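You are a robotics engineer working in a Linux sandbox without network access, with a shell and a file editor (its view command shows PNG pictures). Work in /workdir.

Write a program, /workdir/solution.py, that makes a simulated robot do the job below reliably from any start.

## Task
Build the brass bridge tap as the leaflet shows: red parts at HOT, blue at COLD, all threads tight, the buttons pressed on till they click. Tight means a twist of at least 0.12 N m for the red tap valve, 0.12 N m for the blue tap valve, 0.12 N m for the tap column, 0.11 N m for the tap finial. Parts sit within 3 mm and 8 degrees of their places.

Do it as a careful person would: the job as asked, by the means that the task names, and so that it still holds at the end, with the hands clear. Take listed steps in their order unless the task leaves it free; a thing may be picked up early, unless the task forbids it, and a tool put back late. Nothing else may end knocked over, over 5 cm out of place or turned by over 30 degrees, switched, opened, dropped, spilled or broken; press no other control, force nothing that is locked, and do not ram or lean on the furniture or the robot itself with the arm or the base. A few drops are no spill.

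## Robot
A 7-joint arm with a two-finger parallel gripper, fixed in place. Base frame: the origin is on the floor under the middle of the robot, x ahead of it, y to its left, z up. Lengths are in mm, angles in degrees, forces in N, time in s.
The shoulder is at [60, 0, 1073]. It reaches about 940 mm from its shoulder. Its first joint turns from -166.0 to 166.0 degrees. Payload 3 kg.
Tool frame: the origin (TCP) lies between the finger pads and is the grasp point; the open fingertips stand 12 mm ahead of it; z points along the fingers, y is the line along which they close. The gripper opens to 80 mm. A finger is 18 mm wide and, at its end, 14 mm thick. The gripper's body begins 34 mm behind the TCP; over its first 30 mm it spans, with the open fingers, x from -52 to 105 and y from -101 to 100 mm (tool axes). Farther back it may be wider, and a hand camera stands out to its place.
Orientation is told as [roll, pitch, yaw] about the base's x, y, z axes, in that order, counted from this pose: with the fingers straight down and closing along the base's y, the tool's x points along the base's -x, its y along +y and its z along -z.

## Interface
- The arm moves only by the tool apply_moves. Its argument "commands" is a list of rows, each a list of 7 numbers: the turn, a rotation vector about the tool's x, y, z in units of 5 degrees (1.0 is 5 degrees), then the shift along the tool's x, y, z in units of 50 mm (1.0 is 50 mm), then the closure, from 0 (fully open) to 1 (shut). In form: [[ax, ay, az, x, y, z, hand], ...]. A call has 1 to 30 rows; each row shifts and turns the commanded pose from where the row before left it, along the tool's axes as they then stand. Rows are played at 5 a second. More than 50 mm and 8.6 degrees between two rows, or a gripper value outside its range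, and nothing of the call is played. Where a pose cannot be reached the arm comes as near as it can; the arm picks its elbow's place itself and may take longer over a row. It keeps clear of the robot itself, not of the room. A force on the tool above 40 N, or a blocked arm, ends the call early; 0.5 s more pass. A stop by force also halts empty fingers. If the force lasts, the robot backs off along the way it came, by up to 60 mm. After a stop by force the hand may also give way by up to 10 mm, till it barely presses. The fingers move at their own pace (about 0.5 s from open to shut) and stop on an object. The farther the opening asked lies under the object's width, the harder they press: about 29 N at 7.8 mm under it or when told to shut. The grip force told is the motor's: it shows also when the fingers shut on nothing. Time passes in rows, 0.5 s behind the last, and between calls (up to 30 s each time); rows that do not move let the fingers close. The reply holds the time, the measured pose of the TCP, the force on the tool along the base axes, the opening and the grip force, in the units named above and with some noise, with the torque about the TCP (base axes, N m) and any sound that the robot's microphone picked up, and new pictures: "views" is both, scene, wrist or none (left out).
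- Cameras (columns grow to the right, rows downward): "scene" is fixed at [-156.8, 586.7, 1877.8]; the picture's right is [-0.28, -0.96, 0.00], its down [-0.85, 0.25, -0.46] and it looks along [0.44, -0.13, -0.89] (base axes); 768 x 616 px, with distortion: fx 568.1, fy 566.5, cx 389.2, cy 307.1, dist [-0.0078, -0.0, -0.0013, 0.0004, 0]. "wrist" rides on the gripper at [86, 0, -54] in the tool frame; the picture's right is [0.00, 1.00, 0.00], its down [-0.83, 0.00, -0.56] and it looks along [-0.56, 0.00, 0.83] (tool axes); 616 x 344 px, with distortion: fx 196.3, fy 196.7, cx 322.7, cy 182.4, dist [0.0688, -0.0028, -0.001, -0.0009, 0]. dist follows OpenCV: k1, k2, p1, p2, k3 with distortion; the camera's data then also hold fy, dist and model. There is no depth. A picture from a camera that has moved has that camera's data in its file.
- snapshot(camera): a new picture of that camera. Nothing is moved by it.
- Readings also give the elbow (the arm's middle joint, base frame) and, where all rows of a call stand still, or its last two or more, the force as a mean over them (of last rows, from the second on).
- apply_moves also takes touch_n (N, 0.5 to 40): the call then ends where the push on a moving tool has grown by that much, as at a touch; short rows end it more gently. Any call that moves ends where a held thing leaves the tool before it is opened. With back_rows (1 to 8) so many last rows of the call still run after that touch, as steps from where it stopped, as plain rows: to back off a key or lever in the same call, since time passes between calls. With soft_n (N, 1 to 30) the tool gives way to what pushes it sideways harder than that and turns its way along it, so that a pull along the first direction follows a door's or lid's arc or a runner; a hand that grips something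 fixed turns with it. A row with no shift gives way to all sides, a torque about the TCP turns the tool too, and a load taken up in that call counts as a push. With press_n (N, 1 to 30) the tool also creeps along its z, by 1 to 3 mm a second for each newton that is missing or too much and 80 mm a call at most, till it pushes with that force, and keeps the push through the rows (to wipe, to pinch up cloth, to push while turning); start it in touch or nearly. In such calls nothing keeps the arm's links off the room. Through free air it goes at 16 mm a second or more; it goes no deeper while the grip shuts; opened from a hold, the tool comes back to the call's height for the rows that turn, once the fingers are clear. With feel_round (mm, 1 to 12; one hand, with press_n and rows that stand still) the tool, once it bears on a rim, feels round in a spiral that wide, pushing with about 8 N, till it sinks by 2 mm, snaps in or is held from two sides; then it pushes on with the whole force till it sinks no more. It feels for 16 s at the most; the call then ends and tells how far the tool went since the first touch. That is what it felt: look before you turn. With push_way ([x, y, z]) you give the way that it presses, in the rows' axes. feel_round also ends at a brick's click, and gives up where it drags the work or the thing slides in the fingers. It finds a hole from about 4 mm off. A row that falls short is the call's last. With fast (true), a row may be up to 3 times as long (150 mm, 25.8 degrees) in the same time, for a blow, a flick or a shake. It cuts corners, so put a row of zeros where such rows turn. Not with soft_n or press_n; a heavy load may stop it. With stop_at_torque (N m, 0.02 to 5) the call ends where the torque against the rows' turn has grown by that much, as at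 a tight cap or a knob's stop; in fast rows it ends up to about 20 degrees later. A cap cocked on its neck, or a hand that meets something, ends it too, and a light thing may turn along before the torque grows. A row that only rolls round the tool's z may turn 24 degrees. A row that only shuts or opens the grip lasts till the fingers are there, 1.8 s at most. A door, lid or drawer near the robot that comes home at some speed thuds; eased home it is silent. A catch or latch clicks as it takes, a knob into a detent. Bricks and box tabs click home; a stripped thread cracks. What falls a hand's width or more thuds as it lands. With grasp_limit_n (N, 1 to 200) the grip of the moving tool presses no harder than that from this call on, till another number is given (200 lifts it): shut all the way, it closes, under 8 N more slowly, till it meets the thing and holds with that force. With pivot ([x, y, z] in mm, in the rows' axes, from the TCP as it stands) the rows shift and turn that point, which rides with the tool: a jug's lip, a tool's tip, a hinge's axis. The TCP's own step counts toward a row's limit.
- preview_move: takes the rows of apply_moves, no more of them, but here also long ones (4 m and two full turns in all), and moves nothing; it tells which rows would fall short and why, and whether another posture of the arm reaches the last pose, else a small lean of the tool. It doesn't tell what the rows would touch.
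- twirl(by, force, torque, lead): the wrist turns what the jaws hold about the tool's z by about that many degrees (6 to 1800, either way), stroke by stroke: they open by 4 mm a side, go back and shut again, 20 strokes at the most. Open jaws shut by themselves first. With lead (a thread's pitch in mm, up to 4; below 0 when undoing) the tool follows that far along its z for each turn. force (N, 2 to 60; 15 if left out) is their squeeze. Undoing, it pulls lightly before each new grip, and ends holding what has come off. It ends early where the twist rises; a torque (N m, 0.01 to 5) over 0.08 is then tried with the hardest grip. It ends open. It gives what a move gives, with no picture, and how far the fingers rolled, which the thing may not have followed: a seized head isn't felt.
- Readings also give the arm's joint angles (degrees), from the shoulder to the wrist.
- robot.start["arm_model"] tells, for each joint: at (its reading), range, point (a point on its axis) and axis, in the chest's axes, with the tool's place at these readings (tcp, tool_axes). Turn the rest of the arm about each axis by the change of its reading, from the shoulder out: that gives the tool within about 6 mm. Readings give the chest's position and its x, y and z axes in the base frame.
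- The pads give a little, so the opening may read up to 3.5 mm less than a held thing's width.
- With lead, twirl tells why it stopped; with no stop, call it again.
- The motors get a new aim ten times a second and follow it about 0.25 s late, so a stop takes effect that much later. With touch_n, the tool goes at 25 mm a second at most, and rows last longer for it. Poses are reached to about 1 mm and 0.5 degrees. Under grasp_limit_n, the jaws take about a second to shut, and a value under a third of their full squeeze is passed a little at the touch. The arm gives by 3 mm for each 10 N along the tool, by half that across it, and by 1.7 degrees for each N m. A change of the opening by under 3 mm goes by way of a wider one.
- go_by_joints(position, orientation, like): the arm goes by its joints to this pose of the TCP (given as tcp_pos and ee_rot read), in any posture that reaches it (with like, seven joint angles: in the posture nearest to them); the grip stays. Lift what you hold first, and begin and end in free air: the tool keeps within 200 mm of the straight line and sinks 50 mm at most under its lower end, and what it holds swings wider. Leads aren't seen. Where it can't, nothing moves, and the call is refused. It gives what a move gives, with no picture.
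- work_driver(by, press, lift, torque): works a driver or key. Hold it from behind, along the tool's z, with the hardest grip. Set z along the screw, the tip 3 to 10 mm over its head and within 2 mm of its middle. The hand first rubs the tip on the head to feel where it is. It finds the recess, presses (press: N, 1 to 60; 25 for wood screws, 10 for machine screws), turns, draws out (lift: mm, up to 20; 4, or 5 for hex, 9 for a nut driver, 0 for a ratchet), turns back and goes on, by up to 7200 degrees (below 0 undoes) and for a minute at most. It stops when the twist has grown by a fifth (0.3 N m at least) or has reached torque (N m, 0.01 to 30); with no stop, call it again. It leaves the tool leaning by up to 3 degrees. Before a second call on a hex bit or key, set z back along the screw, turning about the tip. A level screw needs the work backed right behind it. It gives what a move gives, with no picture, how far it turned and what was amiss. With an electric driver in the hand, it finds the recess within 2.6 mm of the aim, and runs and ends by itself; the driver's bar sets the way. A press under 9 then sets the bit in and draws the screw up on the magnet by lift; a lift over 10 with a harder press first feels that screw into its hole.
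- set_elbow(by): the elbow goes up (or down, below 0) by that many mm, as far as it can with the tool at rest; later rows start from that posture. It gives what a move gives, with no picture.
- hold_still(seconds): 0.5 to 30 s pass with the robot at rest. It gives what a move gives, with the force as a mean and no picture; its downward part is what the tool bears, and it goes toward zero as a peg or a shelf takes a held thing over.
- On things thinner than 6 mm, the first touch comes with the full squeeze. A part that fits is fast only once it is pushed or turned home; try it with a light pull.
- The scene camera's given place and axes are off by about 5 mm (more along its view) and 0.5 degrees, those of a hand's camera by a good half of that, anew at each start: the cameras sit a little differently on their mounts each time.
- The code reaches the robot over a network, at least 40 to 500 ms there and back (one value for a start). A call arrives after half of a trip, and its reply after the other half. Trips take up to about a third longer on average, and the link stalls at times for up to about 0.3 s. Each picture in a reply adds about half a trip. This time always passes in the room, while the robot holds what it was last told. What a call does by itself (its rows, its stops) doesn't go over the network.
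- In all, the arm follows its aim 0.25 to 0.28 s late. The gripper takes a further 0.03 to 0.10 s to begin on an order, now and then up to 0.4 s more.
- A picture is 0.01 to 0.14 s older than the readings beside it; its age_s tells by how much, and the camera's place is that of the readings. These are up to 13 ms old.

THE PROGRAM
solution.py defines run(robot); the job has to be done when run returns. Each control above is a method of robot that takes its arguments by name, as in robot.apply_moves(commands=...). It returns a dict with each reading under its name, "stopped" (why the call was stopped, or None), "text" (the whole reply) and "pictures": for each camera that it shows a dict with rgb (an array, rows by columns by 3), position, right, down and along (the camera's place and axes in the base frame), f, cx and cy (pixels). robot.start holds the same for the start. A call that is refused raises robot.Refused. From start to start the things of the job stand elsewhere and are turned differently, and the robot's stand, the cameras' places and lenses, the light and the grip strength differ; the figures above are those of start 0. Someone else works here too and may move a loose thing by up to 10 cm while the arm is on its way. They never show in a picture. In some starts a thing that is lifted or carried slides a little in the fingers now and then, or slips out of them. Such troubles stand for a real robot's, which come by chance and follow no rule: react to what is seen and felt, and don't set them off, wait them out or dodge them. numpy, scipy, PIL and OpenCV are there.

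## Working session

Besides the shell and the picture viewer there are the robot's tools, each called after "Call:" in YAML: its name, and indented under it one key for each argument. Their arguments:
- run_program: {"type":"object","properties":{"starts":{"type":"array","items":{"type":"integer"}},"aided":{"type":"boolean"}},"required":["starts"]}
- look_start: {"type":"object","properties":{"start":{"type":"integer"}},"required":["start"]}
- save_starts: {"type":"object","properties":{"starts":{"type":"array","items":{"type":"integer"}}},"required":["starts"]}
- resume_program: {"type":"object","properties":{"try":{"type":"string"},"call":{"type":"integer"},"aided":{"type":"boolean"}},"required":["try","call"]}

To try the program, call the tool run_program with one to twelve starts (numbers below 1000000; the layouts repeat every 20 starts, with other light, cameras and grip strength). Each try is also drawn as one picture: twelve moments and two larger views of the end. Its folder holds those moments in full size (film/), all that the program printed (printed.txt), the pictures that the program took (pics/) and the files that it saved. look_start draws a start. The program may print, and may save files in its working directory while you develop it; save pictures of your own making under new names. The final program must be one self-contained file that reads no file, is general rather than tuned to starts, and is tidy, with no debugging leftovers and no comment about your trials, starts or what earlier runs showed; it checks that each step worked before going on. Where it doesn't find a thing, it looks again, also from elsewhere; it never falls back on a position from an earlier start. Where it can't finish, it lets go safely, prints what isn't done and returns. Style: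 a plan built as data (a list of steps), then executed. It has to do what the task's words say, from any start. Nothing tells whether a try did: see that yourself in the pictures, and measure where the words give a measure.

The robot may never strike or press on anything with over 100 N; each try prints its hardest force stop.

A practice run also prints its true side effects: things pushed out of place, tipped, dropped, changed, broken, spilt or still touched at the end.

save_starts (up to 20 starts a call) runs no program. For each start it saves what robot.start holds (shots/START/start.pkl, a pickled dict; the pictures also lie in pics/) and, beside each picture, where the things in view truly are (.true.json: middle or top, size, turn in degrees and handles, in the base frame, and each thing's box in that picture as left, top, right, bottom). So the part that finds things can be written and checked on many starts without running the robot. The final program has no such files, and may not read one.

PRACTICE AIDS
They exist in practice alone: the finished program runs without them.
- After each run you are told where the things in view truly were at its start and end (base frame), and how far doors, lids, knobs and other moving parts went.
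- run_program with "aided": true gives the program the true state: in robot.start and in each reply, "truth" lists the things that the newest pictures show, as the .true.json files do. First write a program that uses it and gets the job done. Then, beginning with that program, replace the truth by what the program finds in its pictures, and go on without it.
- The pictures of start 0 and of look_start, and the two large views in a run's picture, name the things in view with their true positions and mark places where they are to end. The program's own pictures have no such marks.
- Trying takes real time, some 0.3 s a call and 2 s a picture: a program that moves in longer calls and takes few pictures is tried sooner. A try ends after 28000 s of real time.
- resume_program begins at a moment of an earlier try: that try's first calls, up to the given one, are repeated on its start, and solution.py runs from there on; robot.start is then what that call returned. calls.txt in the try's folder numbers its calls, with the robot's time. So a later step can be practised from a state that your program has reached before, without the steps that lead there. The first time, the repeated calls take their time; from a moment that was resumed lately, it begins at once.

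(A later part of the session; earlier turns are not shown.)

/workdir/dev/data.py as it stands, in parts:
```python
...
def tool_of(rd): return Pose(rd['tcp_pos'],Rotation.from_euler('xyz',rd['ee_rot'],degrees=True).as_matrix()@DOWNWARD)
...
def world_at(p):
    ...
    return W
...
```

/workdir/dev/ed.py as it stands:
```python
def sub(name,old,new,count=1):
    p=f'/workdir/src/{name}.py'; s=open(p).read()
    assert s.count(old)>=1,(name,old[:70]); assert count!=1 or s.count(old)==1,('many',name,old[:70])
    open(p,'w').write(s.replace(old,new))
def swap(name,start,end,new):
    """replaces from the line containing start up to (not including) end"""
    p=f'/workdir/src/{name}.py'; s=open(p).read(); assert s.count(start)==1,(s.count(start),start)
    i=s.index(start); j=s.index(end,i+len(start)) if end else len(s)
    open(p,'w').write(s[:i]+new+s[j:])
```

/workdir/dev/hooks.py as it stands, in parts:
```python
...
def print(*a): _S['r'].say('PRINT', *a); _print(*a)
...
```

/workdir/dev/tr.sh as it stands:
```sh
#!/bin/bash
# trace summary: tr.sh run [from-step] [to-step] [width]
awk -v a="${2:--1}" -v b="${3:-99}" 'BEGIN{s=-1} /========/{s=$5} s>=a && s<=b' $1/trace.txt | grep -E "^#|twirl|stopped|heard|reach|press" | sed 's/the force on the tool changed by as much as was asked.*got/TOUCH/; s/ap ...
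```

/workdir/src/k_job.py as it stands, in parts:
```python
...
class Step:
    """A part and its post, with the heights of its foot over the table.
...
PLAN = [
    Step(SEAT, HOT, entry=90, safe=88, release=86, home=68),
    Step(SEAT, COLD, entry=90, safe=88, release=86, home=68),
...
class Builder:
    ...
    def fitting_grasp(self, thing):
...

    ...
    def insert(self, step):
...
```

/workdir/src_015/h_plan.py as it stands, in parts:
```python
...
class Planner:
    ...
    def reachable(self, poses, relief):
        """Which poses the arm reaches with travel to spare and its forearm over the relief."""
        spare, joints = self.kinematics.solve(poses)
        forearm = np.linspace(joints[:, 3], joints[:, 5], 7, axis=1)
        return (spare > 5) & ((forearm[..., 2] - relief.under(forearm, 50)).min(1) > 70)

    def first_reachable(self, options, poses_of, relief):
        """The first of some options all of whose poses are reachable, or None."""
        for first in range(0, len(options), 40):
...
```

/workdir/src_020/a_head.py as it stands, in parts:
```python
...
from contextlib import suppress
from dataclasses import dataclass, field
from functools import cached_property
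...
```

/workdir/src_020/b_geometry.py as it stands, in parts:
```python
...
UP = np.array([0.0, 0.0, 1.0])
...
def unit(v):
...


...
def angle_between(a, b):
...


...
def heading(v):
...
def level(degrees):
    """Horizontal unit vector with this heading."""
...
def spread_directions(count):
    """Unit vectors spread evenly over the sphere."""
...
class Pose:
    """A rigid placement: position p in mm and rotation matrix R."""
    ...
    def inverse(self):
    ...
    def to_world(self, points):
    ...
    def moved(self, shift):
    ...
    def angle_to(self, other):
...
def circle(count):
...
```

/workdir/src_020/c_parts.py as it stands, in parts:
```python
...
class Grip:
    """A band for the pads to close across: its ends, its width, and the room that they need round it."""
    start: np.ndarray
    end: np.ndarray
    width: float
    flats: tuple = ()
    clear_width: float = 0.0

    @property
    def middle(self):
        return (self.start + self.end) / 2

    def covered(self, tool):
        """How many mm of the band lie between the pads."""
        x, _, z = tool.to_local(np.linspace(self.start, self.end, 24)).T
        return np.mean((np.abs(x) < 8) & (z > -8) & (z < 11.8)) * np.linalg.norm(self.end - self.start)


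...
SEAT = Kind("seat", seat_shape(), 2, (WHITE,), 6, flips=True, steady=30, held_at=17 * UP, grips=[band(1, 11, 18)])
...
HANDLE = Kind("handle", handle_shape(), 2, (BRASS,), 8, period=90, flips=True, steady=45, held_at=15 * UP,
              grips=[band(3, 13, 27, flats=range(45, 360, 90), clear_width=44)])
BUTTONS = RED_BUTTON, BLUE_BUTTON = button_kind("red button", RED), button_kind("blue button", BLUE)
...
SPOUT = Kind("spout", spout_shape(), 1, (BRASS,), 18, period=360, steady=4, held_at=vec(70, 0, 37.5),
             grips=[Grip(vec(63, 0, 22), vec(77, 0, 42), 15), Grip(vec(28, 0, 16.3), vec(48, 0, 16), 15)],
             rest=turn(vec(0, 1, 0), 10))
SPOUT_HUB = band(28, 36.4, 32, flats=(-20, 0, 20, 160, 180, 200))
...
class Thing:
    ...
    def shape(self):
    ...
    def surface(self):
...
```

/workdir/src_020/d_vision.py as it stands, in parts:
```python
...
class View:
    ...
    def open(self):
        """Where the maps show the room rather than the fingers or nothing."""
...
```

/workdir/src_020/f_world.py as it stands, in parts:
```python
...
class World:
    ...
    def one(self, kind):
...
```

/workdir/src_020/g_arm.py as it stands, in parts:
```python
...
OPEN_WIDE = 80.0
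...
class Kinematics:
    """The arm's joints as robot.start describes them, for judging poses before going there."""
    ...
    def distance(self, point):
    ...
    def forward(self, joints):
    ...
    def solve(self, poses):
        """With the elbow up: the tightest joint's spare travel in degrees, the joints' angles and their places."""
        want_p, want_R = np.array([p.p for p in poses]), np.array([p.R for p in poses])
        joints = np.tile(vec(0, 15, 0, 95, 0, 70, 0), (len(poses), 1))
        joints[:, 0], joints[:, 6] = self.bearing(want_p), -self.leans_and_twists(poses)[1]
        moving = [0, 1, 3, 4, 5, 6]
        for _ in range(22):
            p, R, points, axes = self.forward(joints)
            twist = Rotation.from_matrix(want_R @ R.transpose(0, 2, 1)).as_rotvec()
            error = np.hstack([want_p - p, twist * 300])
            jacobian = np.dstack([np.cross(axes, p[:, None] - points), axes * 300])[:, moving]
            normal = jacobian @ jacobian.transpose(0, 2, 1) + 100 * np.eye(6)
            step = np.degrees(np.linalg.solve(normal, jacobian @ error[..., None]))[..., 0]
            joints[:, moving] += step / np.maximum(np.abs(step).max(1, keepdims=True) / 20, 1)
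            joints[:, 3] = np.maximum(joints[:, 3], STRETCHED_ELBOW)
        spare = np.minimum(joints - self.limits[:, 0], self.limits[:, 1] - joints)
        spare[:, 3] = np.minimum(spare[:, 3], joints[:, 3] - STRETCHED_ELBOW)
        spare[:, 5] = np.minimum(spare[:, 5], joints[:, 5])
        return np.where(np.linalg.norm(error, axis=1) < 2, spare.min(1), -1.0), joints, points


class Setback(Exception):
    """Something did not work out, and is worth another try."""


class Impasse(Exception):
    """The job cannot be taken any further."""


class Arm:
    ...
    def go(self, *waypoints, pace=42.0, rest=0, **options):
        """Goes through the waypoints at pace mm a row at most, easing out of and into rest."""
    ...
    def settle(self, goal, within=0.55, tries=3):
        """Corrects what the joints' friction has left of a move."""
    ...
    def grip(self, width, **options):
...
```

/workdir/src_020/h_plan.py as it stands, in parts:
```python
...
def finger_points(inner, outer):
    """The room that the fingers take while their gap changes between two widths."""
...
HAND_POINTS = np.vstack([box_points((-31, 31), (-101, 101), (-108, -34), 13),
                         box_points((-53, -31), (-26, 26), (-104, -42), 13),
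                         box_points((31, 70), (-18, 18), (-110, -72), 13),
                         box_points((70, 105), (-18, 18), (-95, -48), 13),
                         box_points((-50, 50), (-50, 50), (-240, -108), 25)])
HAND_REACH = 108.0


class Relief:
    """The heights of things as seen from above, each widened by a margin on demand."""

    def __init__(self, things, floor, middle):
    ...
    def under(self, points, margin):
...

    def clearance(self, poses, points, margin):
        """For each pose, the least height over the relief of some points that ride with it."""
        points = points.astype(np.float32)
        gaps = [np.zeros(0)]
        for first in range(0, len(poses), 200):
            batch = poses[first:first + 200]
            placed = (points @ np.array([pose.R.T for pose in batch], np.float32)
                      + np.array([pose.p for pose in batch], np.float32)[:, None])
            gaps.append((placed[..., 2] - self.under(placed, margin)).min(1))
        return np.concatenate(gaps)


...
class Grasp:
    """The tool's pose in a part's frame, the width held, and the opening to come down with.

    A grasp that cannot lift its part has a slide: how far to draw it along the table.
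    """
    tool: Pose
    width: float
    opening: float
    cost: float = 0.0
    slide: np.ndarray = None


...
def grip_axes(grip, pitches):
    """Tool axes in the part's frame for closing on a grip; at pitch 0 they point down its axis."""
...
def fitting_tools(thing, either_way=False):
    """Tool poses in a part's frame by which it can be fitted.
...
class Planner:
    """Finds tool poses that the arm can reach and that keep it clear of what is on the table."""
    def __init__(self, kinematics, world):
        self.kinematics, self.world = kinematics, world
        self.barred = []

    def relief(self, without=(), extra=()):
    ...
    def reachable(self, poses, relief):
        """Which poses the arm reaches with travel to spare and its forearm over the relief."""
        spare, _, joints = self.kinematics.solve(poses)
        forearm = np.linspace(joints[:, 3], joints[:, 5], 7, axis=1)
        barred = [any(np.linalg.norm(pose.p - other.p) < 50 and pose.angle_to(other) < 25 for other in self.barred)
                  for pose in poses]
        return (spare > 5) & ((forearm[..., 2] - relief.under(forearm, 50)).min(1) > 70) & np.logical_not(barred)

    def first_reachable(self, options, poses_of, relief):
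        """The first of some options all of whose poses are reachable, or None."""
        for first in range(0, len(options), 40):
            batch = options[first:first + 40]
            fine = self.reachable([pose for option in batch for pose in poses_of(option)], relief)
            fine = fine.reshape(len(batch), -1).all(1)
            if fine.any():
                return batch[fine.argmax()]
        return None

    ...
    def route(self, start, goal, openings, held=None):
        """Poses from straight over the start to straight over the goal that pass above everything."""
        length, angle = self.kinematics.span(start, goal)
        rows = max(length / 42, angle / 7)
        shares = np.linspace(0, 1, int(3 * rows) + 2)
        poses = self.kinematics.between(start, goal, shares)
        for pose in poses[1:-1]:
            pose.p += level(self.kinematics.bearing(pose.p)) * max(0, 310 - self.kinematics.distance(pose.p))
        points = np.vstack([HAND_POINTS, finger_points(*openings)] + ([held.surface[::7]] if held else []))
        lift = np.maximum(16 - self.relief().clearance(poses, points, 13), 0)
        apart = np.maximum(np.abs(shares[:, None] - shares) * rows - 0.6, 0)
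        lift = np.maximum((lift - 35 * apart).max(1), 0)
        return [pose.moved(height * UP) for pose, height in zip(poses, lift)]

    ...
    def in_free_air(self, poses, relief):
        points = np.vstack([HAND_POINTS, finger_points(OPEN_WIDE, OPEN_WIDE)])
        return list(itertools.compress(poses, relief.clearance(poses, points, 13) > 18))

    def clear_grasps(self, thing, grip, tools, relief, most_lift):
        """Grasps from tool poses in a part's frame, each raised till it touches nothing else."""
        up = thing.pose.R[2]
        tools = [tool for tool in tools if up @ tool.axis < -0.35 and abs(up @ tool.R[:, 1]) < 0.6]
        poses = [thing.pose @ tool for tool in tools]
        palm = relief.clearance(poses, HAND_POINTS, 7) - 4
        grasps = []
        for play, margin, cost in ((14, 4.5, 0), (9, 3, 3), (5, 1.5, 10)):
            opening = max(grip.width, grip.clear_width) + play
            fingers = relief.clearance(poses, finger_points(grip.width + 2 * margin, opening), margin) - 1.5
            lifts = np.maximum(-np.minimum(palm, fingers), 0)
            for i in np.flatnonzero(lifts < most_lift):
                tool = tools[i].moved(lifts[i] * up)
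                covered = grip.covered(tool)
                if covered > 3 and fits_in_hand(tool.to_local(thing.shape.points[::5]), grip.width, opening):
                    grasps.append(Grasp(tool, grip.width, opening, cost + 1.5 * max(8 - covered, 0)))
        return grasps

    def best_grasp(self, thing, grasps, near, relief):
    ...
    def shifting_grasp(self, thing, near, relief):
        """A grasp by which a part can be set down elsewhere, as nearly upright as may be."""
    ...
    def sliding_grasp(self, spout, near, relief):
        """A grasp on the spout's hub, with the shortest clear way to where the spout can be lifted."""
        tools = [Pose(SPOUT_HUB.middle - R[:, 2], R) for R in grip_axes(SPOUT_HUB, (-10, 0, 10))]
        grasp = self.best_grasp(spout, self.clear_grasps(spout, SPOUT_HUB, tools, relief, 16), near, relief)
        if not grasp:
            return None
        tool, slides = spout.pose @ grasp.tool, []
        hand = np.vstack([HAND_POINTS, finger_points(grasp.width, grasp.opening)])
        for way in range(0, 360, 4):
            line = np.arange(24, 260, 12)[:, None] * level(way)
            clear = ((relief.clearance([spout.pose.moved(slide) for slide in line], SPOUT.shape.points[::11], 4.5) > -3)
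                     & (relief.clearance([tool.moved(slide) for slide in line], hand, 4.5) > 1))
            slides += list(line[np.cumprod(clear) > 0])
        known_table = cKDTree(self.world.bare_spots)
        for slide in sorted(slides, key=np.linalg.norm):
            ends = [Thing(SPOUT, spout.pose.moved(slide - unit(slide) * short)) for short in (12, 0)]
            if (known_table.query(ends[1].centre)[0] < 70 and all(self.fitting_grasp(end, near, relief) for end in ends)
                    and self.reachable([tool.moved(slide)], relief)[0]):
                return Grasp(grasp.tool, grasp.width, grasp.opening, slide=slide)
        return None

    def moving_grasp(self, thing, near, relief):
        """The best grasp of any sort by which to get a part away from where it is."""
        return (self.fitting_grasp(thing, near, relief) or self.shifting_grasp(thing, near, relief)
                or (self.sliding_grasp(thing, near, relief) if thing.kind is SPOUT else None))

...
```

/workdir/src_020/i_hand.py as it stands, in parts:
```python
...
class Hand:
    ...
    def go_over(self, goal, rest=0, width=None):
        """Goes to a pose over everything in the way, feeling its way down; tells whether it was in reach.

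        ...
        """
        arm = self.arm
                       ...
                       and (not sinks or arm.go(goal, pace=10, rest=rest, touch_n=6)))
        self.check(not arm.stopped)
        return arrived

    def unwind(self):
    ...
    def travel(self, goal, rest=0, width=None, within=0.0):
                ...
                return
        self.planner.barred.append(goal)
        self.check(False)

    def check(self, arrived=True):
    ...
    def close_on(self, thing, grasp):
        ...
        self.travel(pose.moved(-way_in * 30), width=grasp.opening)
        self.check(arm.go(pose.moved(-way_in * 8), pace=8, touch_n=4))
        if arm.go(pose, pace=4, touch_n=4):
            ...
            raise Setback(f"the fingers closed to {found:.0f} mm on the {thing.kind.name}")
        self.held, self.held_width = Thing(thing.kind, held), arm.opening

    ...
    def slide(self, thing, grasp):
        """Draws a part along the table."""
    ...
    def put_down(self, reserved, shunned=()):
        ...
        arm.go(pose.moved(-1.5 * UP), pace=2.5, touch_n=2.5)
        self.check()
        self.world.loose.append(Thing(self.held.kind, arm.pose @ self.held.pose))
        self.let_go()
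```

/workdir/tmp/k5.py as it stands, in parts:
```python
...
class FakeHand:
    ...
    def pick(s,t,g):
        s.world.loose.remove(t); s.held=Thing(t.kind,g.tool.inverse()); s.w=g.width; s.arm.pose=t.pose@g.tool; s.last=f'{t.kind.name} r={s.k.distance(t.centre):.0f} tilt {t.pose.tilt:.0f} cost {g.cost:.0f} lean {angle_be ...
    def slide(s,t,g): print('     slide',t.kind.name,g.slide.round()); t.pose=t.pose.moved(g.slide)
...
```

```bash
cd /workdir; bash dev/tr.sh runs/021_start39 6 7 200 | grep -v "track_tap True" | head -60; grep -n "closed to" runs/021_start39/trace.txt | head -3
```

```text
# > carry_out ======== 6 handle at HOT t=841.5 cpu=304
# < inspect handle c=[513.,108.1,920.5] tilt=27 m=0.51 err=[1.,1.1,-0.5] truetilt=27 cpu=2.8
# > shift handle
# > pick handle cost=5.0 open=58 lean=34
# PRINT handle at HOT: the fingers closed to 21 mm on the handle
# > look_about [513.,108.1,920.5]
# < look_about [] cpu=3.0
# < inspect handle c=[511.9,108.5,920.3] tilt=26 m=0.51 err=[0.9,0.5,-0.7] truetilt=27 cpu=2.9
# > shift handle
# > pick handle cost=4.6 open=58 lean=34
# PRINT handle at HOT: the fingers closed to 21 mm on the handle
# > look_about [511.9,108.5,920.3]
# < look_about [] cpu=3.0
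# < inspect handle c=[511.,108.2,920.4] tilt=26 m=0.50 err=[1.,1.2,-0.6] truetilt=27 cpu=2.8
# > shift handle
# > pick handle cost=5.0 open=58 lean=35
# PRINT handle at HOT: the fingers closed to 21 mm on the handle
# > look_about [511.,108.2,920.4]
# < look_about [] cpu=3.0
# < inspect handle c=[509.9,108.5,920.4] tilt=26 m=0.50 err=[0.9,0.5,-0.6] truetilt=27 cpu=2.4
# > shift handle
# > pick handle cost=5.0 open=58 lean=35
# PRINT handle at HOT: the fingers closed to 21 mm on the handle
# > look_about [509.9,108.5,920.4]
# < look_about [] cpu=3.0
# < inspect handle c=[509.7,108.5,920.3] tilt=26 m=0.52 err=[0.7,0.5,-0.7] truetilt=27 cpu=2.9
# > shift handle
# > pick handle cost=4.9 open=58 lean=35
# PRINT handle at HOT: the fingers closed to 21 mm on the handle
# > look_about [509.7,108.5,920.3]
# < look_about [] cpu=2.8
# < inspect handle c=[510.1,108.,920.4] tilt=26 m=0.54 err=[1.1,1.,-0.6] truetilt=27 cpu=2.0
# > shift handle
# > pick handle cost=4.6 open=58 lean=34
# PRINT handle at HOT: the fingers closed to 21 mm on the handle
# > look_about [510.1,108.,920.4]
# < look_about [] cpu=2.6
# < inspect handle c=[509.9,107.7,920.9] tilt=27 m=0.50 err=[0.9,0.7,-0.1] truetilt=27 cpu=2.9
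# > shift handle
# > pick handle cost=4.7 open=58 lean=34
# PRINT handle at HOT: the fingers closed to 21 mm on the handle
# > look_about [509.9,107.7,920.9]
# > unwind [-48.5, 20.8, 56.7, 124.3, 4.6, 70.0, 67.2]
# < unwind [22.7, -17.8, 0.1, 112.4, -0.2, 85.3, -44.9]
# < look_about [] cpu=2.8
# < inspect handle c=[509.5,108.,920.2] tilt=26 m=0.52 err=[0.5,1.,-0.8] truetilt=27 cpu=2.1
# > shift handle
# > pick handle cost=4.8 open=58 lean=34
# PRINT handle at HOT: the fingers closed to 21 mm on the handle
# > look_about [509.5,108.,920.2]
# < look_about [] cpu=3.2
# < inspect handle c=[510.2,108.1,920.1] tilt=26 m=0.53 err=[1.2,1.1,-0.9] truetilt=27 cpu=2.3
# > shift handle
# > pick handle cost=4.6 open=58 lean=34
435 n=4 touch=4 t=1072.9 p=[511.3,106.8,929.7] F=[0.3,-0.4,0.3] T=[0.02,0.02,-0.05] w=57.9 g=0.1 stopped in row 4: TOUCH
# PRINT handle at HOT: the fingers closed to 21 mm on the handle
# > look_about [510.2,108.1,920.1]
# < look_about [] cpu=2.7
# < inspect handle c=[510.5,107.8,920.1] tilt=25 m=0.48 err=[0.5,0.8,-0.9] truetilt=27 cpu=3.0
# > shift handle
52:# PRINT seat at HOT: the fingers closed to 21 mm on the handle
84:# PRINT seat at HOT: the fingers closed to 21 mm on the handle
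106:# PRINT seat at HOT: the fingers closed to 21 mm on the handle
```

```bash
cd /workdir; cat dev/logrobot.py; cat dev/build.py; cat dev/resume.py; ls runs/021_start39 runs/021_start39/film; df -h /workdir | tail -1
```

```text
import pickle, time, numpy as np
STD=('time','tcp_pos','ee_rot','force:','ft_torque','gripper_width','finger_force','joint angles','elbow','chest','joints allow','truth','stops so far')
class Logged:
    """Practice only: writes every call to trace.txt and keeps the pictures."""
    def __init__(s,robot,keep=True):
        s.robot=robot; s.start=robot.start; s.Refused=robot.Refused; s.f=open('trace.txt','w',buffering=1); s.n=0; s.last=robot.start; s.truth={}
        s.pics=open('pics.pkl','wb') if keep else None; s.tag=''; s.t0=time.time(); s.seen=robot.start.get('truth')
    def say(s,*a): print('#',*a,file=s.f)
    def __getattr__(s,name):
        def call(**kw):
            r=getattr(s.robot,name)(**kw); s.n+=1
            if r.get('truth'): s.seen=r['truth']
            opts={k:(v if k!='commands' else len(v)) for k,v in kw.items()}
            if 'tcp_pos' in r:
                s.last=r; extra=[l for l in r['text'].split('\n') if not l.startswith(STD)]
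                print(s.n,name[:6],*(f'{k[:5]}={v}' for k,v in opts.items()),f"t={r['time']} p={r['tcp_pos']} r={r['ee_rot']} F={r['force']} T={r['ft_torque']} w={r['gripper_width']} g={r['finger_force']}".replace(', ',','),*extra,file=s.f)
            else: print(s.n,name,opts,r['text'][:200] if name!='snapshot' else '',file=s.f)
            if s.pics and r.get('pictures'):
                pickle.dump(dict(n=s.n,tag=s.tag,pictures=r['pictures'],truth=r.get('truth'),reading={k:v for k,v in s.last.items() if k not in('pictures','truth')}),s.pics); s.pics.flush()
            return r
        return call
def read_pics(path):
    out=[]
    with open(path+'/pics.pkl','rb') as f:
        while True:
            try: out.append(pickle.load(f))
            except EOFError: return out
def which(robot):
    for i in range(20):
        s=pickle.load(open(f'/workdir/shots/{i}/start.pkl','rb'))
        if np.linalg.norm(np.array(s['tcp_pos'])-robot.start['tcp_pos'])<3: return i
import glob, sys
parts=[open(f).read().strip('\n') for f in sorted(glob.glob('/workdir/src/*.py'))]
s='\n\n\n'.join(parts)+'\n'
if len(sys.argv)>1:
    s+=open('/workdir/dev/hooks.py').read()
    for extra in sys.argv[2:]: s+='\n'+extra+'\n'
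compile(s,'solution.py','exec'); open('/workdir/solution.py','w').write(s); print(len(s.split('\n')),'lines')

# ---- practice: carry on from a saved state
from logrobot import read_pics
def resume(folder, n, first, before=None, last=None):
    def go(robot):
        folder_ = '/workdir/runs/' + folder
        st = [p for p in read_pics(folder_) if p['tag'] and p['n'] >= n][0]['tag']['state']
        KN = {k.name: k for k in PARTS + [BODY, LEAFLET, BOARD, BLOCK, PEG]}
        th = lambda ts: [Thing(KN[a], Pose(b, Rotation.from_matrix(c).as_matrix())) for a, b, c in ts]
        now = robot.start; robot.start = pickle.load(open(folder_ + '/start.pkl', 'rb'))
        arm = Arm(robot); arm._take(now); arm.width = st['width']
        arm.camera = Camera(Pose(*st['mount']), st['wood'])
        tap = th(st['tap']); W = World(tap[0]); W.tap = tap; W.scenery = th(st['scenery']); W.loose = th(st['loose']); W.usual_match = st['usual']
        W.bare_spots = pickle.load(open(folder_ + '/bare.pkl', 'rb')); pickle.dump(W.bare_spots, open('bare.pkl', 'wb'))
        hand = Hand(arm, W); b = Builder(hand, PLAN)
        for s in PLAN[:first]:
            home = s.pose(W.body, s.home).p
            b.placed[s] = min((t for t in tap if t.kind is s.kind), key=lambda t: np.linalg.norm(t.pose.p - home))
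            b.begun.add(s); b.fast.add(s); b.done.add(s)
        plain = b.carry_out; skip = set(PLAN[:first])
        def carry(step):
            if step in skip: return skip.discard(step)
            if last is not None and PLAN.index(step) > last: raise Impasse('end of practice')
            plain(step)
        b.carry_out = carry
        try:
            if before: before(b)
            b.build()
        except (Setback, Impasse) as trouble: print('Giving up', trouble)
        finally:
            b.stand_clear(); print([str(s) for s in PLAN if s not in b.done])
    globals()['_plain_run'] = go
runs/021_start39:
bare.pkl
calls.txt
film
film.png
pics
pics.pkl
printed.txt
reviews.pkl
solution.py
start.pkl
trace.txt

runs/021_start39/film:
00_0s.png
01_16s.png
02_58s.png
03_110s.png
04_141s.png
05_215s.png
06_292s.png
07_396s.png
08_501s.png
09_685s.png
10_939s.png
11_1107s.png
/dev/vda        252G  7.4G   74G  10% /
```

```bash
cd /workdir; cat > tmp/e1.py <<'EOF'
import sys; sys.path.insert(0,'dev')
from ed import *
# forearm
sub('g_arm','''"""With the elbow up: the tightest joint's spare travel in degrees, the joints' angles and their places."""''','''"""With the elbow up: the tightest joint's spare travel in degrees, and the joints' angles."""''')
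sub('g_arm','''        return np.where(np.linalg.norm(error, axis=1) < 2, spare.min(1), -1.0), joints, points
''','''        return np.where(np.linalg.norm(error, axis=1) < 2, spare.min(1), -1.0), joints

    def forearm(self, joints):
        """Points on the underside of the forearm, which bulges to one side at the wrist."""
        _, _, points, axes = self.forward(joints)
        elbow, wrist = points[:, 3], points[:, 5]
        bulge = np.linspace(wrist + 82 * axes[:, 5], wrist + 220 * unit(elbow - wrist), 6, axis=1)
        spine = np.hstack([np.linspace(elbow, wrist, 9, axis=1), bulge])
        return (spine[:, :, None] + 55 * spread_directions(40)[18:]).reshape(len(joints), -1, 3)
''')
sub('h_plan','''    def clearance(self, poses, points, margin):
        """For each pose, the least height over the relief of some points that ride with it."""''','''    def gaps(self, point_sets, margin):
        """For each set of points, its least height over the relief."""
        return (point_sets[..., 2] - self.under(point_sets, margin)).min(1)

    def clearance(self, poses, points, margin):
        """For each pose, the least height over the relief of some points that ride with it."""''')
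sub('h_plan','''            gaps.append((placed[..., 2] - self.under(placed, margin)).min(1))''','''            gaps.append(self.gaps(placed, margin))''')
swap('h_plan','''        spare, _, joints = self.kinematics.solve(poses)''','''    def first_reachable''','''        spare, joints = self.kinematics.solve(poses)
        failures = [sum(np.linalg.norm(pose.p - other.p) < 50 and pose.angle_to(other) < 25 for other in self.failed)
                    for pose in poses]
        return (spare > 5) & (relief.gaps(self.kinematics.forearm(joints), 20) > 10) & np.less(failures, 2)

''')
sub('h_plan','''        """Which poses the arm reaches with travel to spare and its forearm over the relief."""''','''        """Which poses the arm reaches with travel to spare and its forearm clear, save those that keep failing."""''')
sub('h_plan','self.barred = []','self.failed = []')
sub('h_plan','''        lift = np.maximum(16 - self.relief().clearance(poses, points, 13), 0)
''','''        relief, forearm = self.relief(), self.kinematics.forearm(self.kinematics.solve(poses)[1])
        lift = np.maximum(16 - relief.clearance(poses, points, 13), 10 - relief.gaps(forearm, 20))
''')
sub('i_hand','''        self.check(not arm.stopped)
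        return arrived
''','''        self.check()
        if not arrived:
            self.planner.failed.append(goal)
        self.check(not arm.stopped)
        return arrived
''')
sub('i_hand','''        self.planner.barred.append(goal)
''','')
# grips
sub('c_parts','''    """A band for the pads to close across: its ends, its width, and the room that they need round it."""''','''    """A band for the pads to close across.

    They need clear_width to get round it, and on it may close to slack under its width.
    """''')
sub('c_parts','''    clear_width: float = 0.0
''','''    clear_width: float = 0.0
    slack: float = 4.5
''')
sub('c_parts','clear_width=44)','clear_width=44, slack=8)')
sub('h_plan','''    """The tool's pose in a part's frame, the width held, and the opening to come down with.''','''    """The tool's pose in a part's frame, the grip held, and the opening to come down with.''')
sub('h_plan','''    tool: Pose
    width: float
''','''    tool: Pose
    grip: Grip
''')
sub('h_plan','Grasp(tool, grip.width, opening,','Grasp(tool, grip, opening,')
sub('h_plan','finger_points(grasp.width, grasp.opening)','finger_points(SPOUT_HUB.width, grasp.opening)')
sub('h_plan','Grasp(grasp.tool, grasp.width, grasp.opening, slide=slide)','Grasp(grasp.tool, SPOUT_HUB, grasp.opening, slide=slide)')
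swap('i_hand','''        self.check(arm.go(pose.moved(-way_in * 8), pace=8, touch_n=4))''','''        self.held, self.held_width = Thing''','''        if arm.go(pose.moved(-way_in * 8), pace=8, touch_n=4) and arm.go(pose, pace=4, touch_n=4):
            arm.settle(pose, within=0.8, tries=1)
        arrived = np.linalg.norm(arm.pose.p - pose.p) < 3
        planned = grasp.tool.inverse()
        held = planned.moved(((arm.pose.inverse() @ thing.pose).p - planned.p) * (1, 0, 1))
        if arrived:
            arm.grip(0)
        if not -grasp.grip.slack < arm.opening - grasp.grip.width < 3.5:
            trouble = f"closed to {arm.opening:.0f} mm on" if arrived else "met something on the way to"
            self.planner.failed.append(pose)
            self.lost_at = thing.centre
            arm.grip(grasp.opening)
            raise Setback(f"the fingers {trouble} the {thing.kind.name}")
''')
sub('c_parts','Step(SEAT','Step(SEAT') if False else None
sub('k_job','release=86, home=68','release=86.6, home=68',count=2)
EOF
python tmp/e1.py; sed -i 's/s.w=g.width/s.w=g.grip.width/' tmp/k5.py; python dev/build.py dev; cat dev/load.py; bash dev/tr.sh runs/021_start53 0 12 200 | grep -v "track_tap True" | grep -i -E "spout|====" | head -40
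```

```text
2614 lines
import glob, pickle, json, time, sys
def _load(g, upto='z'):
    for f in sorted(glob.glob('/workdir/src/*.py')):
        if f.split('/')[-1][0] <= upto:
            exec(compile(open(f).read(), f, 'exec'), g)
_load(globals())
def things(i): return json.load(open(f'/workdir/shots/{i}/pics/000_scene.true.json'))['things']
# > carry_out ======== 0 seat at HOT t=82.7 cpu=81
# < inspect spout c=[752.1,139.1,928.3] tilt=9 m=0.45 err=[0.1,0.1,-0.7] truetilt=10 cpu=5.6
# > shift spout
# < inspect spout c=[751.8,139.6,928.7] tilt=11 m=0.45 err=[-0.2,0.6,-0.3] truetilt=10 cpu=6.4
# > shift spout
# PRINT seat at HOT: there is no way to grasp the spout
# < inspect spout c=[751.9,139.4,928.6] tilt=11 m=0.41 err=[-0.1,0.4,-0.4] truetilt=10 cpu=6.1
# > shift spout
# PRINT seat at HOT: there is no way to grasp the spout
# > carry_out ======== 1 seat at COLD t=230.4 cpu=146
# > carry_out ======== 2 red valve at HOT t=307.5 cpu=155
# > carry_out ======== 3 blue valve at COLD t=415.8 cpu=161
# > carry_out ======== 4 cover at HOT t=527.2 cpu=165
# > carry_out ======== 5 cover at COLD t=564.5 cpu=169
# > carry_out ======== 6 handle at HOT t=695.9 cpu=195
# > carry_out ======== 7 handle at COLD t=731.2 cpu=199
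# > carry_out ======== 8 red button at HOT t=771.5 cpu=204
# > carry_out ======== 9 blue button at COLD t=806.0 cpu=208
# > carry_out ======== 10 column at the middle post t=872.1 cpu=218
# > carry_out ======== 11 seal at the middle post t=998.4 cpu=224
# > carry_out ======== 12 spout at the middle post t=1044.4 cpu=228
# < inspect spout c=[752.1,139.6,927.8] tilt=10 m=0.47 err=[0.1,0.6,-1.2] truetilt=10 cpu=3.7
# > shift spout
# PRINT spout at the middle post: there is no way to grasp the spout
# < inspect spout c=[752.,139.9,927.9] tilt=10 m=0.43 err=[-0.,0.9,-1.1] truetilt=10 cpu=3.4
# > shift spout
# PRINT spout at the middle post: there is no way to grasp the spout
# < inspect spout c=[751.4,139.5,929.1] tilt=11 m=0.52 err=[-0.6,0.5,0.1] truetilt=10 cpu=3.9
# > shift spout
# PRINT spout at the middle post: there is no way to grasp the spout
# < inspect spout c=[752.1,140.2,927.9] tilt=10 m=0.46 err=[0.1,1.2,-1.1] truetilt=10 cpu=3.7
# > shift spout
# PRINT spout at the middle post: there is no way to grasp the spout
# < inspect spout c=[751.5,139.3,929.2] tilt=11 m=0.52 err=[-0.5,0.3,0.2] truetilt=10 cpu=3.8
# > shift spout
# PRINT spout at the middle post: there is no way to grasp the spout
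# < inspect spout c=[752.2,140.3,927.5] tilt=10 m=0.45 err=[0.2,1.3,-1.5] truetilt=10 cpu=3.4
# > shift spout
# PRINT spout at the middle post: there is no way to grasp the spout
# < inspect spout c=[752.1,139.2,928.4] tilt=9 m=0.42 err=[0.1,0.2,-0.6] truetilt=10 cpu=3.6
```

```bash
cd /workdir; cat > dev/plot.py <<'EOF'
import sys; sys.path.insert(0,'/workdir/dev')
from data import *
def states(run): return pickle.load(open(f'/workdir/tmp/states/{run}.pkl','rb'))
def setup(run,n=0,step=None):
    S=[s for s in states(run) if s['tag']['state'] and s['n']>=n and (step is None or s['tag']['step']==step)]
    W=world_at(S[0]); W.bare_spots=pickle.load(open(f'/workdir/runs/{run}/bare.pkl','rb'))
    return W,Kinematics(pickle.load(open(f'/workdir/runs/{run}/start.pkl','rb'))),S[0]
def top(W,tools=(),extra=(),centre=None,span=900,size=900,spots=True):
    c=W.body.pose.p if centre is None else centre; im=np.full((size,size,3),235,'u1')
    px=lambda P:np.stack([size/2-(P[...,1]-c[1])*size/span,size/2-(P[...,0]-c[0])*size/span],-1).round().astype(int)
    if spots:
        for q in px(W.bare_spots): cv2.circle(im,tuple(q),1,(200,200,200),-1)
    P=np.vstack([t.surface for t in [*W.things,*extra]]); P=P[np.argsort(P[:,2])]
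    col=cv2.applyColorMap(np.clip((P[:,2]-W.floor)*1.0,0,255).astype('u1')[:,None],cv2.COLORMAP_JET)[:,0]
    for q,k in zip(px(P),col): cv2.circle(im,tuple(q),1,k.tolist(),-1)
    for t in W.loose: cv2.putText(im,t.kind.name,tuple(px(t.centre)+8),0,0.35,(0,0,0),1)
    for T in tools:
        for q in px(T.to_world(np.vstack([HAND_POINTS[HAND_POINTS[:,2]>-60],finger_points(30,30)[::5]]))): cv2.circle(im,tuple(q),1,(255,0,255),-1)
    return im
EOF
cat > tmp/p1.py <<'EOF'
import sys; sys.path.insert(0,'/workdir/dev')
from plot import *
W,k,s=setup('021_start53',step=0)
sp=W.one(SPOUT); print(sp.pose.p,sp.pose.yaw,sp.pose.tilt,k.distance(sp.centre))
P=Planner(k,W); near=tool_of(s['reading'])
rel=P.relief([sp])
tools=[sp.pose@t for t in fitting_tools(sp,True)]
print('fit',rel.clearance(tools,HAND_POINTS,7),rel.clearance(tools,finger_points(18,20),1.5),k.solve(tools)[0],P.reachable(tools,rel))
print(P.shifting_grasp(sp,near,rel), P.sliding_grasp(sp,near,rel))
tl=[Pose(SPOUT_HUB.middle - R[:, 2], R) for R in grip_axes(SPOUT_HUB, (-10, 0, 10))]
gs=P.clear_grasps(sp,SPOUT_HUB,tl,rel,16); print(len(gs),[ (round(g.cost),P.reachable([sp.pose@g.tool],rel)[0]) for g in gs])
cv2.imwrite('tmp/top.png',top(W,tools[:1]))
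EOF
python tmp/p1.py; bash dev/tr.sh runs/021_start53 0 0 200 | grep -v "track_tap True" | head -40
```

```text
[761.99403394  66.85191168 905.90937433] 97.75184942290362 9.755221258390709 705.9428989234443
fit [-30.64831543 -30.64831543] [13.17156982 13.17156982] [58.35247988 17.00556747] [ True  True]
None None
18 [(0, np.True_), (3, np.True_), (3, np.True_), (5, np.True_), (5, np.True_), (4, np.True_), (3, np.True_), (6, np.True_), (6, np.True_), (8, np.True_), (8, np.True_), (7, np.True_), (10, np.True_), (13, np.True_), (13, np.True_), (15, np.True_), (15, np.True_), (14, np.True_)]
# > carry_out ======== 0 seat at HOT t=82.7 cpu=81
# < inspect spout c=[752.1,139.1,928.3] tilt=9 m=0.45 err=[0.1,0.1,-0.7] truetilt=10 cpu=5.6
# > shift spout
# < inspect seat c=[725.5,316.9,910.1] tilt=0 m=0.55 err=[0.5,0.9,0.1] truetilt=0 cpu=1.5
# > shift seat
# > pick seat cost=3.2 open=32 lean=0
# < pick held p=[0.2,0.,17.] tilt=[0.,0.,0.] w=17.2
# > put_down 
# < measure_held held p=[0.2,0.,16.9] tilt=[0.,0.,0.]
# < put_down seat c=[601.5,371.2,928.2] tilt=0 m=0.50 err=[0.5,0.2,0.2] truetilt=0 cpu=1.2
# < inspect spout c=[751.8,139.6,928.7] tilt=11 m=0.45 err=[-0.2,0.6,-0.3] truetilt=10 cpu=6.4
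# > shift spout
# PRINT seat at HOT: there is no way to grasp the spout
# < inspect spout c=[751.9,139.4,928.6] tilt=11 m=0.41 err=[-0.1,0.4,-0.4] truetilt=10 cpu=6.1
# > shift spout
# PRINT seat at HOT: there is no way to grasp the spout
# < inspect seat c=[600.9,371.7,928.8] tilt=2 m=0.66 err=[-0.1,0.7,0.8] truetilt=0 cpu=2.5
# > pick seat cost=3.2 open=32 lean=2
# < pick held p=[0.2,0.,16.7] tilt=[0.,0.,0.] w=16.9
# < measure_held held p=[0.2,0.,16.4] tilt=[0.,0.,0.]
# < lower True foot=85.7
# < gauge seat at HOT dz=-0.0 yaw=0.0 tilt=0 views=1
```

View /workdir/tmp/top.png

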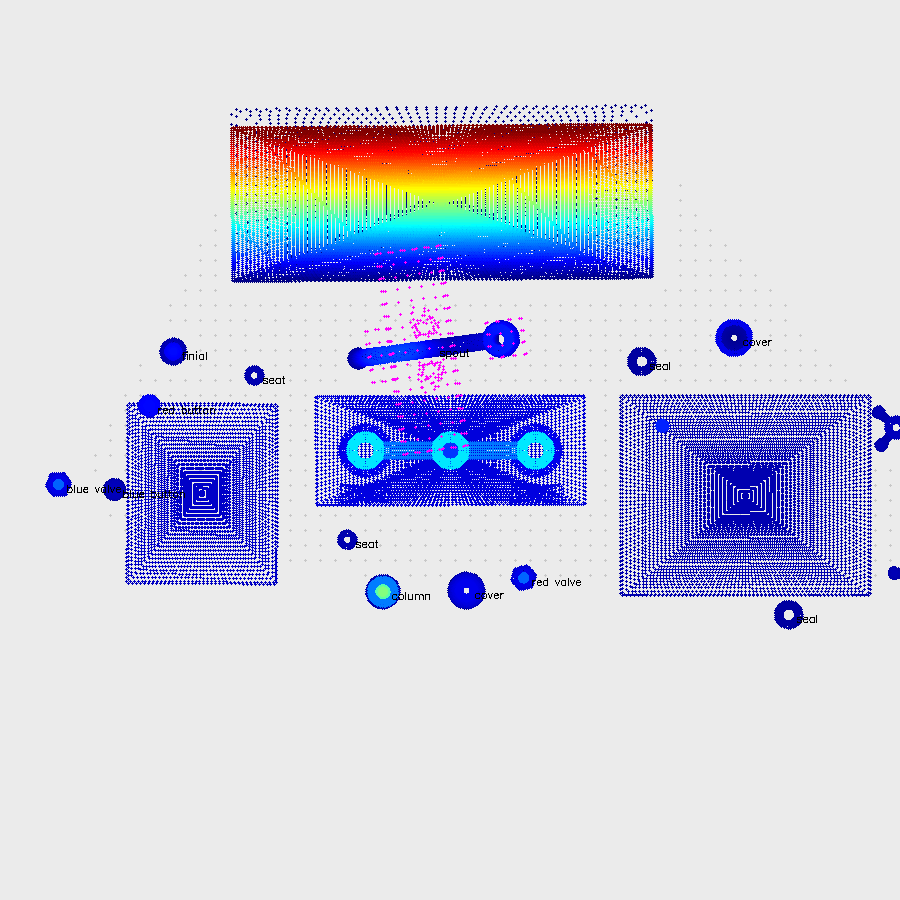

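```bash
cd /workdir; cat > tmp/p2.py <<'EOF'
import sys; sys.path.insert(0,'/workdir/dev')
from plot import *
W,k,s=setup('021_start53',step=1)
spout=W.one(SPOUT); P=Planner(k,W); near=tool_of(s['reading'])
for without in ([spout],W.loose):
    relief=P.relief(without); self=P
    tools = [Pose(SPOUT_HUB.middle - R[:, 2], R) for R in grip_axes(SPOUT_HUB, (-10, 0, 10))]
    grasp = self.best_grasp(spout, self.clear_grasps(spout, SPOUT_HUB, tools, relief, 16), near, relief)
    tool, slides = spout.pose @ grasp.tool, []
    print('tool',tool.p,angle_between(tool.axis,-UP),heading(tool.R[:,1]),grasp.opening)
    hand = np.vstack([HAND_POINTS, finger_points(32, grasp.opening)])
    known_table = cKDTree(self.world.bare_spots)
    for way in range(0, 360, 4):
        line = np.arange(24, 400, 12)[:, None] * level(way)
        a=(relief.clearance([spout.pose.moved(slide) for slide in line], SPOUT.shape.points[::11], 4.5) > -3); b=(relief.clearance([tool.moved(slide) for slide in line], hand, 4.5) > 1)
        ok=np.cumprod(a&b)>0
        if ok.sum()>6:
            print(way,''.join('F' if P.fitting_grasp(Thing(SPOUT,spout.pose.moved(sl)),near,relief) and known_table.query(spout.centre+sl)[0]<70 else 'k' if known_table.query(spout.centre+sl)[0]>=70 else '.' for sl in line[ok]), 'spout' if not a[min(ok.sum(),len(a)-1)] else 'hand')
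EOF
python tmp/p2.py
```

```text
tool [760.94203779  72.45150255 945.52033282] 10.661408077462331 97.72170505124217 46
tool [760.94203779  72.45150255 945.52033282] 10.661408077462331 97.72170505124217 46
```

```bash
cd /workdir; cat >> tmp/p2.py <<'EOF'
for way in (80,84,88,92,96,100,264,268,272,276):
    line = np.arange(0, 300, 24)[:, None] * level(way)
    print(way,relief.clearance([spout.pose.moved(slide) for slide in line], SPOUT.shape.points[::11], 4.5).round(), relief.clearance([tool.moved(slide) for slide in line], HAND_POINTS, 4.5).round(), relief.clearance([tool.moved(slide) for slide in line], hand[len(HAND_POINTS):], 4.5).round())
EOF
python tmp/p2.py
```

```text
tool [760.94203779  72.45150255 945.52033282] 10.661408077462331 97.72170505124217 46
tool [760.94203779  72.45150255 945.52033282] 10.661408077462331 97.72170505124217 46
80 [-0. -0. -0. -0. -0. -0. -0. -0. -0. -0. -2. -8. -0.] [ 4. -3. -2.  3. 55. 47. 40. 32. 24. 15. 10.  1. 22.] [22. 22. 22. 22. 22. 22. 22. 22. 22. 22. 22. 22. 15.]
84 [-0. -0. -0. -0. -0. -0. -0. -0. -0. -0. -0. -0. -0.] [ 4. -3. -2.  2. 44. -2.  1. 52. 47. 41. 38. 33. 56.] [22. 22. 22. 22. 22. 22. 22. 22. 22. 22. 22. 22. 22.]
88 [-0. -0. -0. -0. -0. -0. -0. -0. -0. -0. -0. -0. -0.] [ 4. -3. -3.  2. 22. -3. -0.  4. 56. 56. 56. 56. 56.] [22. 22. 22. 22. 22. 22. 22. 22. 22. 22. 22. 22. 22.]
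92 [-0. -0. -0. -0. -0. -0. -0. -0. -0. -0. -0. -0. -0.] [ 4. -3. -3.  2. 21. -3. -1.  4. 56. 56. 56. 56. 56.] [22. 22. 22. 22. 22. 22. 22. 22. 22. 22. 22. 22. 22.]
96 [-0. -0. -0. -0. -0. -0. -0. -0. -0. -0. -0. -0. -0.] [ 4. -3. -3.  2. 10. -3. -1.  4. 39. 39. 39. 39. 44.] [22. 22. 22. 22. 22. 22. 22. 22. 22. 22. 22. 22. 22.]
100 [ -0.  -0.  -0.  -0.  -0.  -0.  -0.  -0. -14. -16. -18.  -7. -16.] [ 4. -3. -3.  2.  9. -3. -1.  3. 39. 39. 39. 38. 41.] [22. 22. 22. 22. 22. 22. 22. 22. 22. 22. 22.  6.  5.]
264 [ -0.  -0.  -0.  -0.  -0.  -0.  -0.  -0.  -0. -18.  -0.  -5. -10.] [ 4. -0. -3. -2. 33. 33. 33. 33. 47. 47. 45. 45. 45.] [22. 22. 22. 22. 22. 22. 22. 22. 22. 22. 22. 22. 22.]
268 [-0. -0. -0. -0. -0. -0. -0. -0. -0. -0. -0. -0. -0.] [ 4. -0. -3. -1. 56. 56. 54. 35. 56. 56. 45. 45. 45.] [22. 22. 22. 22. 22. 22. 22. 22. 22. 22. 22. 22. 22.]
272 [-0. -0. -0. -0. -0. -0. -0. -0. -0. -0. -0. -0. -0.] [ 4. -0. -3.  9. 56. 56. 53. 48. 56. 56. 56. 56. 56.] [22. 22. 22. 22. 22. 22. 22. 22. 22. 22. 22. 22. 22.]
276 [-0. -0. -0. -0. -0. -0. -0. -0. -0. -0. -0. -0. -0.] [ 4. -0. -3. 10. 56. 56. 52. 49. 56. 56. 56. 56. 56.] [22. 22. 22. 22. 22. 22. 22. 22. 22. 22. 22. 22. 22.]
```

```bash
cd /workdir; cat > tmp/e2.py <<'EOF'
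import sys; sys.path.insert(0,'dev')
from ed import *
swap('h_plan','''        grasp = self.best_grasp(spout, self.clear_grasps(spout, SPOUT_HUB''','''    def moving_grasp''','''        grasps = sorted(self.clear_grasps(spout, SPOUT_HUB, tools, relief, 16), key=lambda grasp: grasp.cost)
        known_table, ways = cKDTree(self.world.bare_spots), []
        for direction in range(0, 360, 4):
            line = [spout.pose.moved(length * level(direction)) for length in range(0, 330, 12)]
            clear = np.cumprod(relief.clearance(line, SPOUT.shape.points[::11], 4.5) > -3).sum()
            ways += [line[:count] for count in range(3, clear + 1)]
        for way in sorted(ways, key=len):
            ends = [Thing(SPOUT, pose) for pose in way[-2:]]
            if known_table.query(ends[1].centre)[0] < 70 and all(self.fitting_grasp(end, near, relief) for end in ends):
                for grasp in grasps:
                    tools = [pose @ grasp.tool for pose in way]
                    hand = hand_points(SPOUT_HUB.width, grasp.opening)
                    if relief.clearance(tools, hand, 4.5).min() > 1 and self.reachable(tools, relief).all():
                        return replace(grasp, slide=way[-1].p - spout.pose.p)
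        return None

''')
sub('a_head','import dataclass, field','import dataclass, field, replace')
sub('h_plan','''HAND_REACH = 108.0
''','''HAND_REACH = 108.0


def hand_points(inner, outer):
    return np.vstack([HAND_POINTS, finger_points(inner, outer)])
''')
sub('h_plan','''np.vstack([HAND_POINTS, finger_points(*openings)] + ([held.surface[::7]] if held else []))''','''np.vstack([hand_points(*openings)] + ([held.surface[::7]] if held else []))''')
sub('h_plan','''        points = np.vstack([HAND_POINTS, finger_points(OPEN_WIDE, OPEN_WIDE)])
        return list(itertools.compress(poses, relief.clearance(poses, points, 13) > 18))''','''        return list(itertools.compress(poses, relief.clearance(poses, hand_points(OPEN_WIDE, OPEN_WIDE), 13) > 18))''')
sub('i_hand','''        if not -grasp.grip.slack < arm.opening - grasp.grip.width < 3.5:''','''        if not (arrived and -grasp.grip.slack < arm.opening - grasp.grip.width < 3.5):''')
EOF
python tmp/e2.py; cat > tmp/p2.py <<'EOF'
import sys; sys.path.insert(0,'/workdir/dev')
from plot import *
for step in (0,1,12):
  W,k,s=setup('021_start53',step=step)
  spout=W.one(SPOUT); P=Planner(k,W); near=tool_of(s['reading'])
  for without in ([spout],W.loose):
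    t0=time.time(); g=P.moving_grasp(spout,near,P.relief(without)); print(step,g and (g.slide.round(),g.cost,angle_between((spout.pose@g.tool).axis,-UP)),time.time()-t0)
EOF
python tmp/p2.py; bash dev/tr.sh runs/021_start34 0 12 200 | grep -v "track_tap True" | grep -i -E -A3 "spout" | head -60
```

```text
0 None 3.3449854850769043
0 (array([-15., 143.,   0.]), 0.0, np.float64(11.289197862408349)) 2.3408656120300293
1 (array([-15., 143.,   0.]), 0.0, np.float64(10.661408077462331)) 2.505030632019043
1 (array([-15., 143.,   0.]), 0.0, np.float64(10.661408077462331)) 2.508617877960205
12 None 5.198484420776367
12 None 6.3243088722229
# > carry_out ======== 12 spout at the middle post t=867.0 cpu=172
# < inspect spout c=[783.5,429.4,928.1] tilt=9 m=0.39 err=[0.5,0.4,-0.9] truetilt=10 cpu=4.4
# > shift spout
# > pick spout cost=3.0 open=29 lean=15
# < pick held p=[-39.8,5.2,18.6] tilt=[-15.1,-8.9,0.] w=15.0
# > put_down 
# < measure_held held p=[-40.7,5.2,17.2] tilt=[-15.1,-9.2,0.]
--
# < put_down spout c=[636.2,301.1,1004.7] tilt=71 m=0.50 err=[22.2,-21.9,-0.3] truetilt=80 cpu=2.2
# < inspect spout c=[666.5,202.6,925.4] tilt=88 m=0.42 err=[0.5,-1.4,-0.6] truetilt=85 cpu=7.9
# > shift spout
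# > pick spout cost=30.7 open=29 lean=10
# < pick held p=[-62.9,-38.1,-11.2] tilt=[-49.7,-74.7,0.] w=14.5
# > put_down 
# < measure_held held p=[-63.,-38.1,-13.3] tilt=[-50.2,-75.5,0.] cpu=1.1
--
# < put_down spout c=[636.4,300.9,952.9] tilt=94 m=0.50 err=[2.4,-0.1,23.9] truetilt=97 cpu=2.3
# < inspect spout c=[633.2,299.5,928.8] tilt=96 m=0.46 err=[-0.8,-1.5,-0.2] truetilt=97 cpu=10.3
# > shift spout
# > pick spout cost=30.5 open=29 lean=5
# < pick held p=[-66.1,-39.,3.7] tilt=[-52.6,-75.1,0.] w=14.9
# > put_down 
# < measure_held held p=[-66.2,-39.,3.6] tilt=[-52.6,-75.2,0.] cpu=1.1
--
# < put_down spout c=[633.9,302.8,934.5] tilt=89 m=0.50 err=[-2.1,-2.2,5.5] truetilt=97 cpu=2.1
# < inspect spout c=[636.,303.7,928.8] tilt=96 m=0.43 err=[-0.,-1.3,-0.2] truetilt=97 cpu=5.6
# > shift spout
# > pick spout cost=30.5 open=29 lean=5
# < pick held p=[-65.8,-39.,2.8] tilt=[-52.6,-75.1,0.] w=14.7
# > put_down 
# < measure_held held p=[-65.8,-39.,2.5] tilt=[-52.6,-75.1,0.] cpu=1.4
--
# < put_down spout c=[635.7,301.3,935.3] tilt=88 m=0.50 err=[-2.3,-1.7,6.3] truetilt=97 cpu=2.7
# < inspect spout c=[637.5,302.5,928.8] tilt=96 m=0.46 err=[-0.5,-0.5,-0.2] truetilt=97 cpu=5.3
# > shift spout
# > pick spout cost=30.5 open=29 lean=5
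# < pick held p=[-65.9,-39.,3.1] tilt=[-52.6,-75.1,0.] w=14.7
# > put_down 
# < measure_held held p=[-65.6,-39.,3.3] tilt=[-52.4,-74.8,0.] cpu=1.3
--
# < put_down spout c=[636.5,301.8,932.5] tilt=91 m=0.50 err=[-1.5,-1.2,3.5] truetilt=97 cpu=2.6
# < inspect spout c=[637.6,302.6,928.8] tilt=96 m=0.48 err=[-0.4,-0.4,-0.2] truetilt=97 cpu=4.5
# > shift spout
# > pick spout cost=30.5 open=29 lean=5
# < pick held p=[-66.3,-39.,3.9] tilt=[-52.6,-75.1,0.] w=14.8
# > put_down 
# < measure_held held p=[-66.2,-39.,4.2] tilt=[-52.3,-74.7,0.] cpu=1.5
--
# < put_down spout c=[635.5,301.6,932.] tilt=91 m=0.50 err=[-1.5,-1.4,3.] truetilt=97 cpu=2.6
# PRINT spout at the middle post: the spout cannot be got hold of
# < inspect spout c=[636.3,302.,928.8] tilt=96 m=0.42 err=[-0.7,-1.,-0.2] truetilt=97 cpu=5.6
# > shift spout
# > pick spout cost=30.5 open=29 lean=5
# < pick held p=[-66.,-39.,3.1] tilt=[-52.6,-75.1,0.] w=14.8
# > put_down 
# < measure_held held p=[-65.7,-39.,2.8] tilt=[-52.6,-75.1,0.] cpu=1.0
--
# < put_down spout c=[636.4,301.8,931.3] tilt=92 m=0.50 err=[-0.6,-1.2,2.3] truetilt=97 cpu=2.1
# < inspect spout c=[636.7,302.2,928.8] tilt=96 m=0.43 err=[-0.3,-0.8,-0.2] truetilt=97 cpu=4.7
# > shift spout
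```

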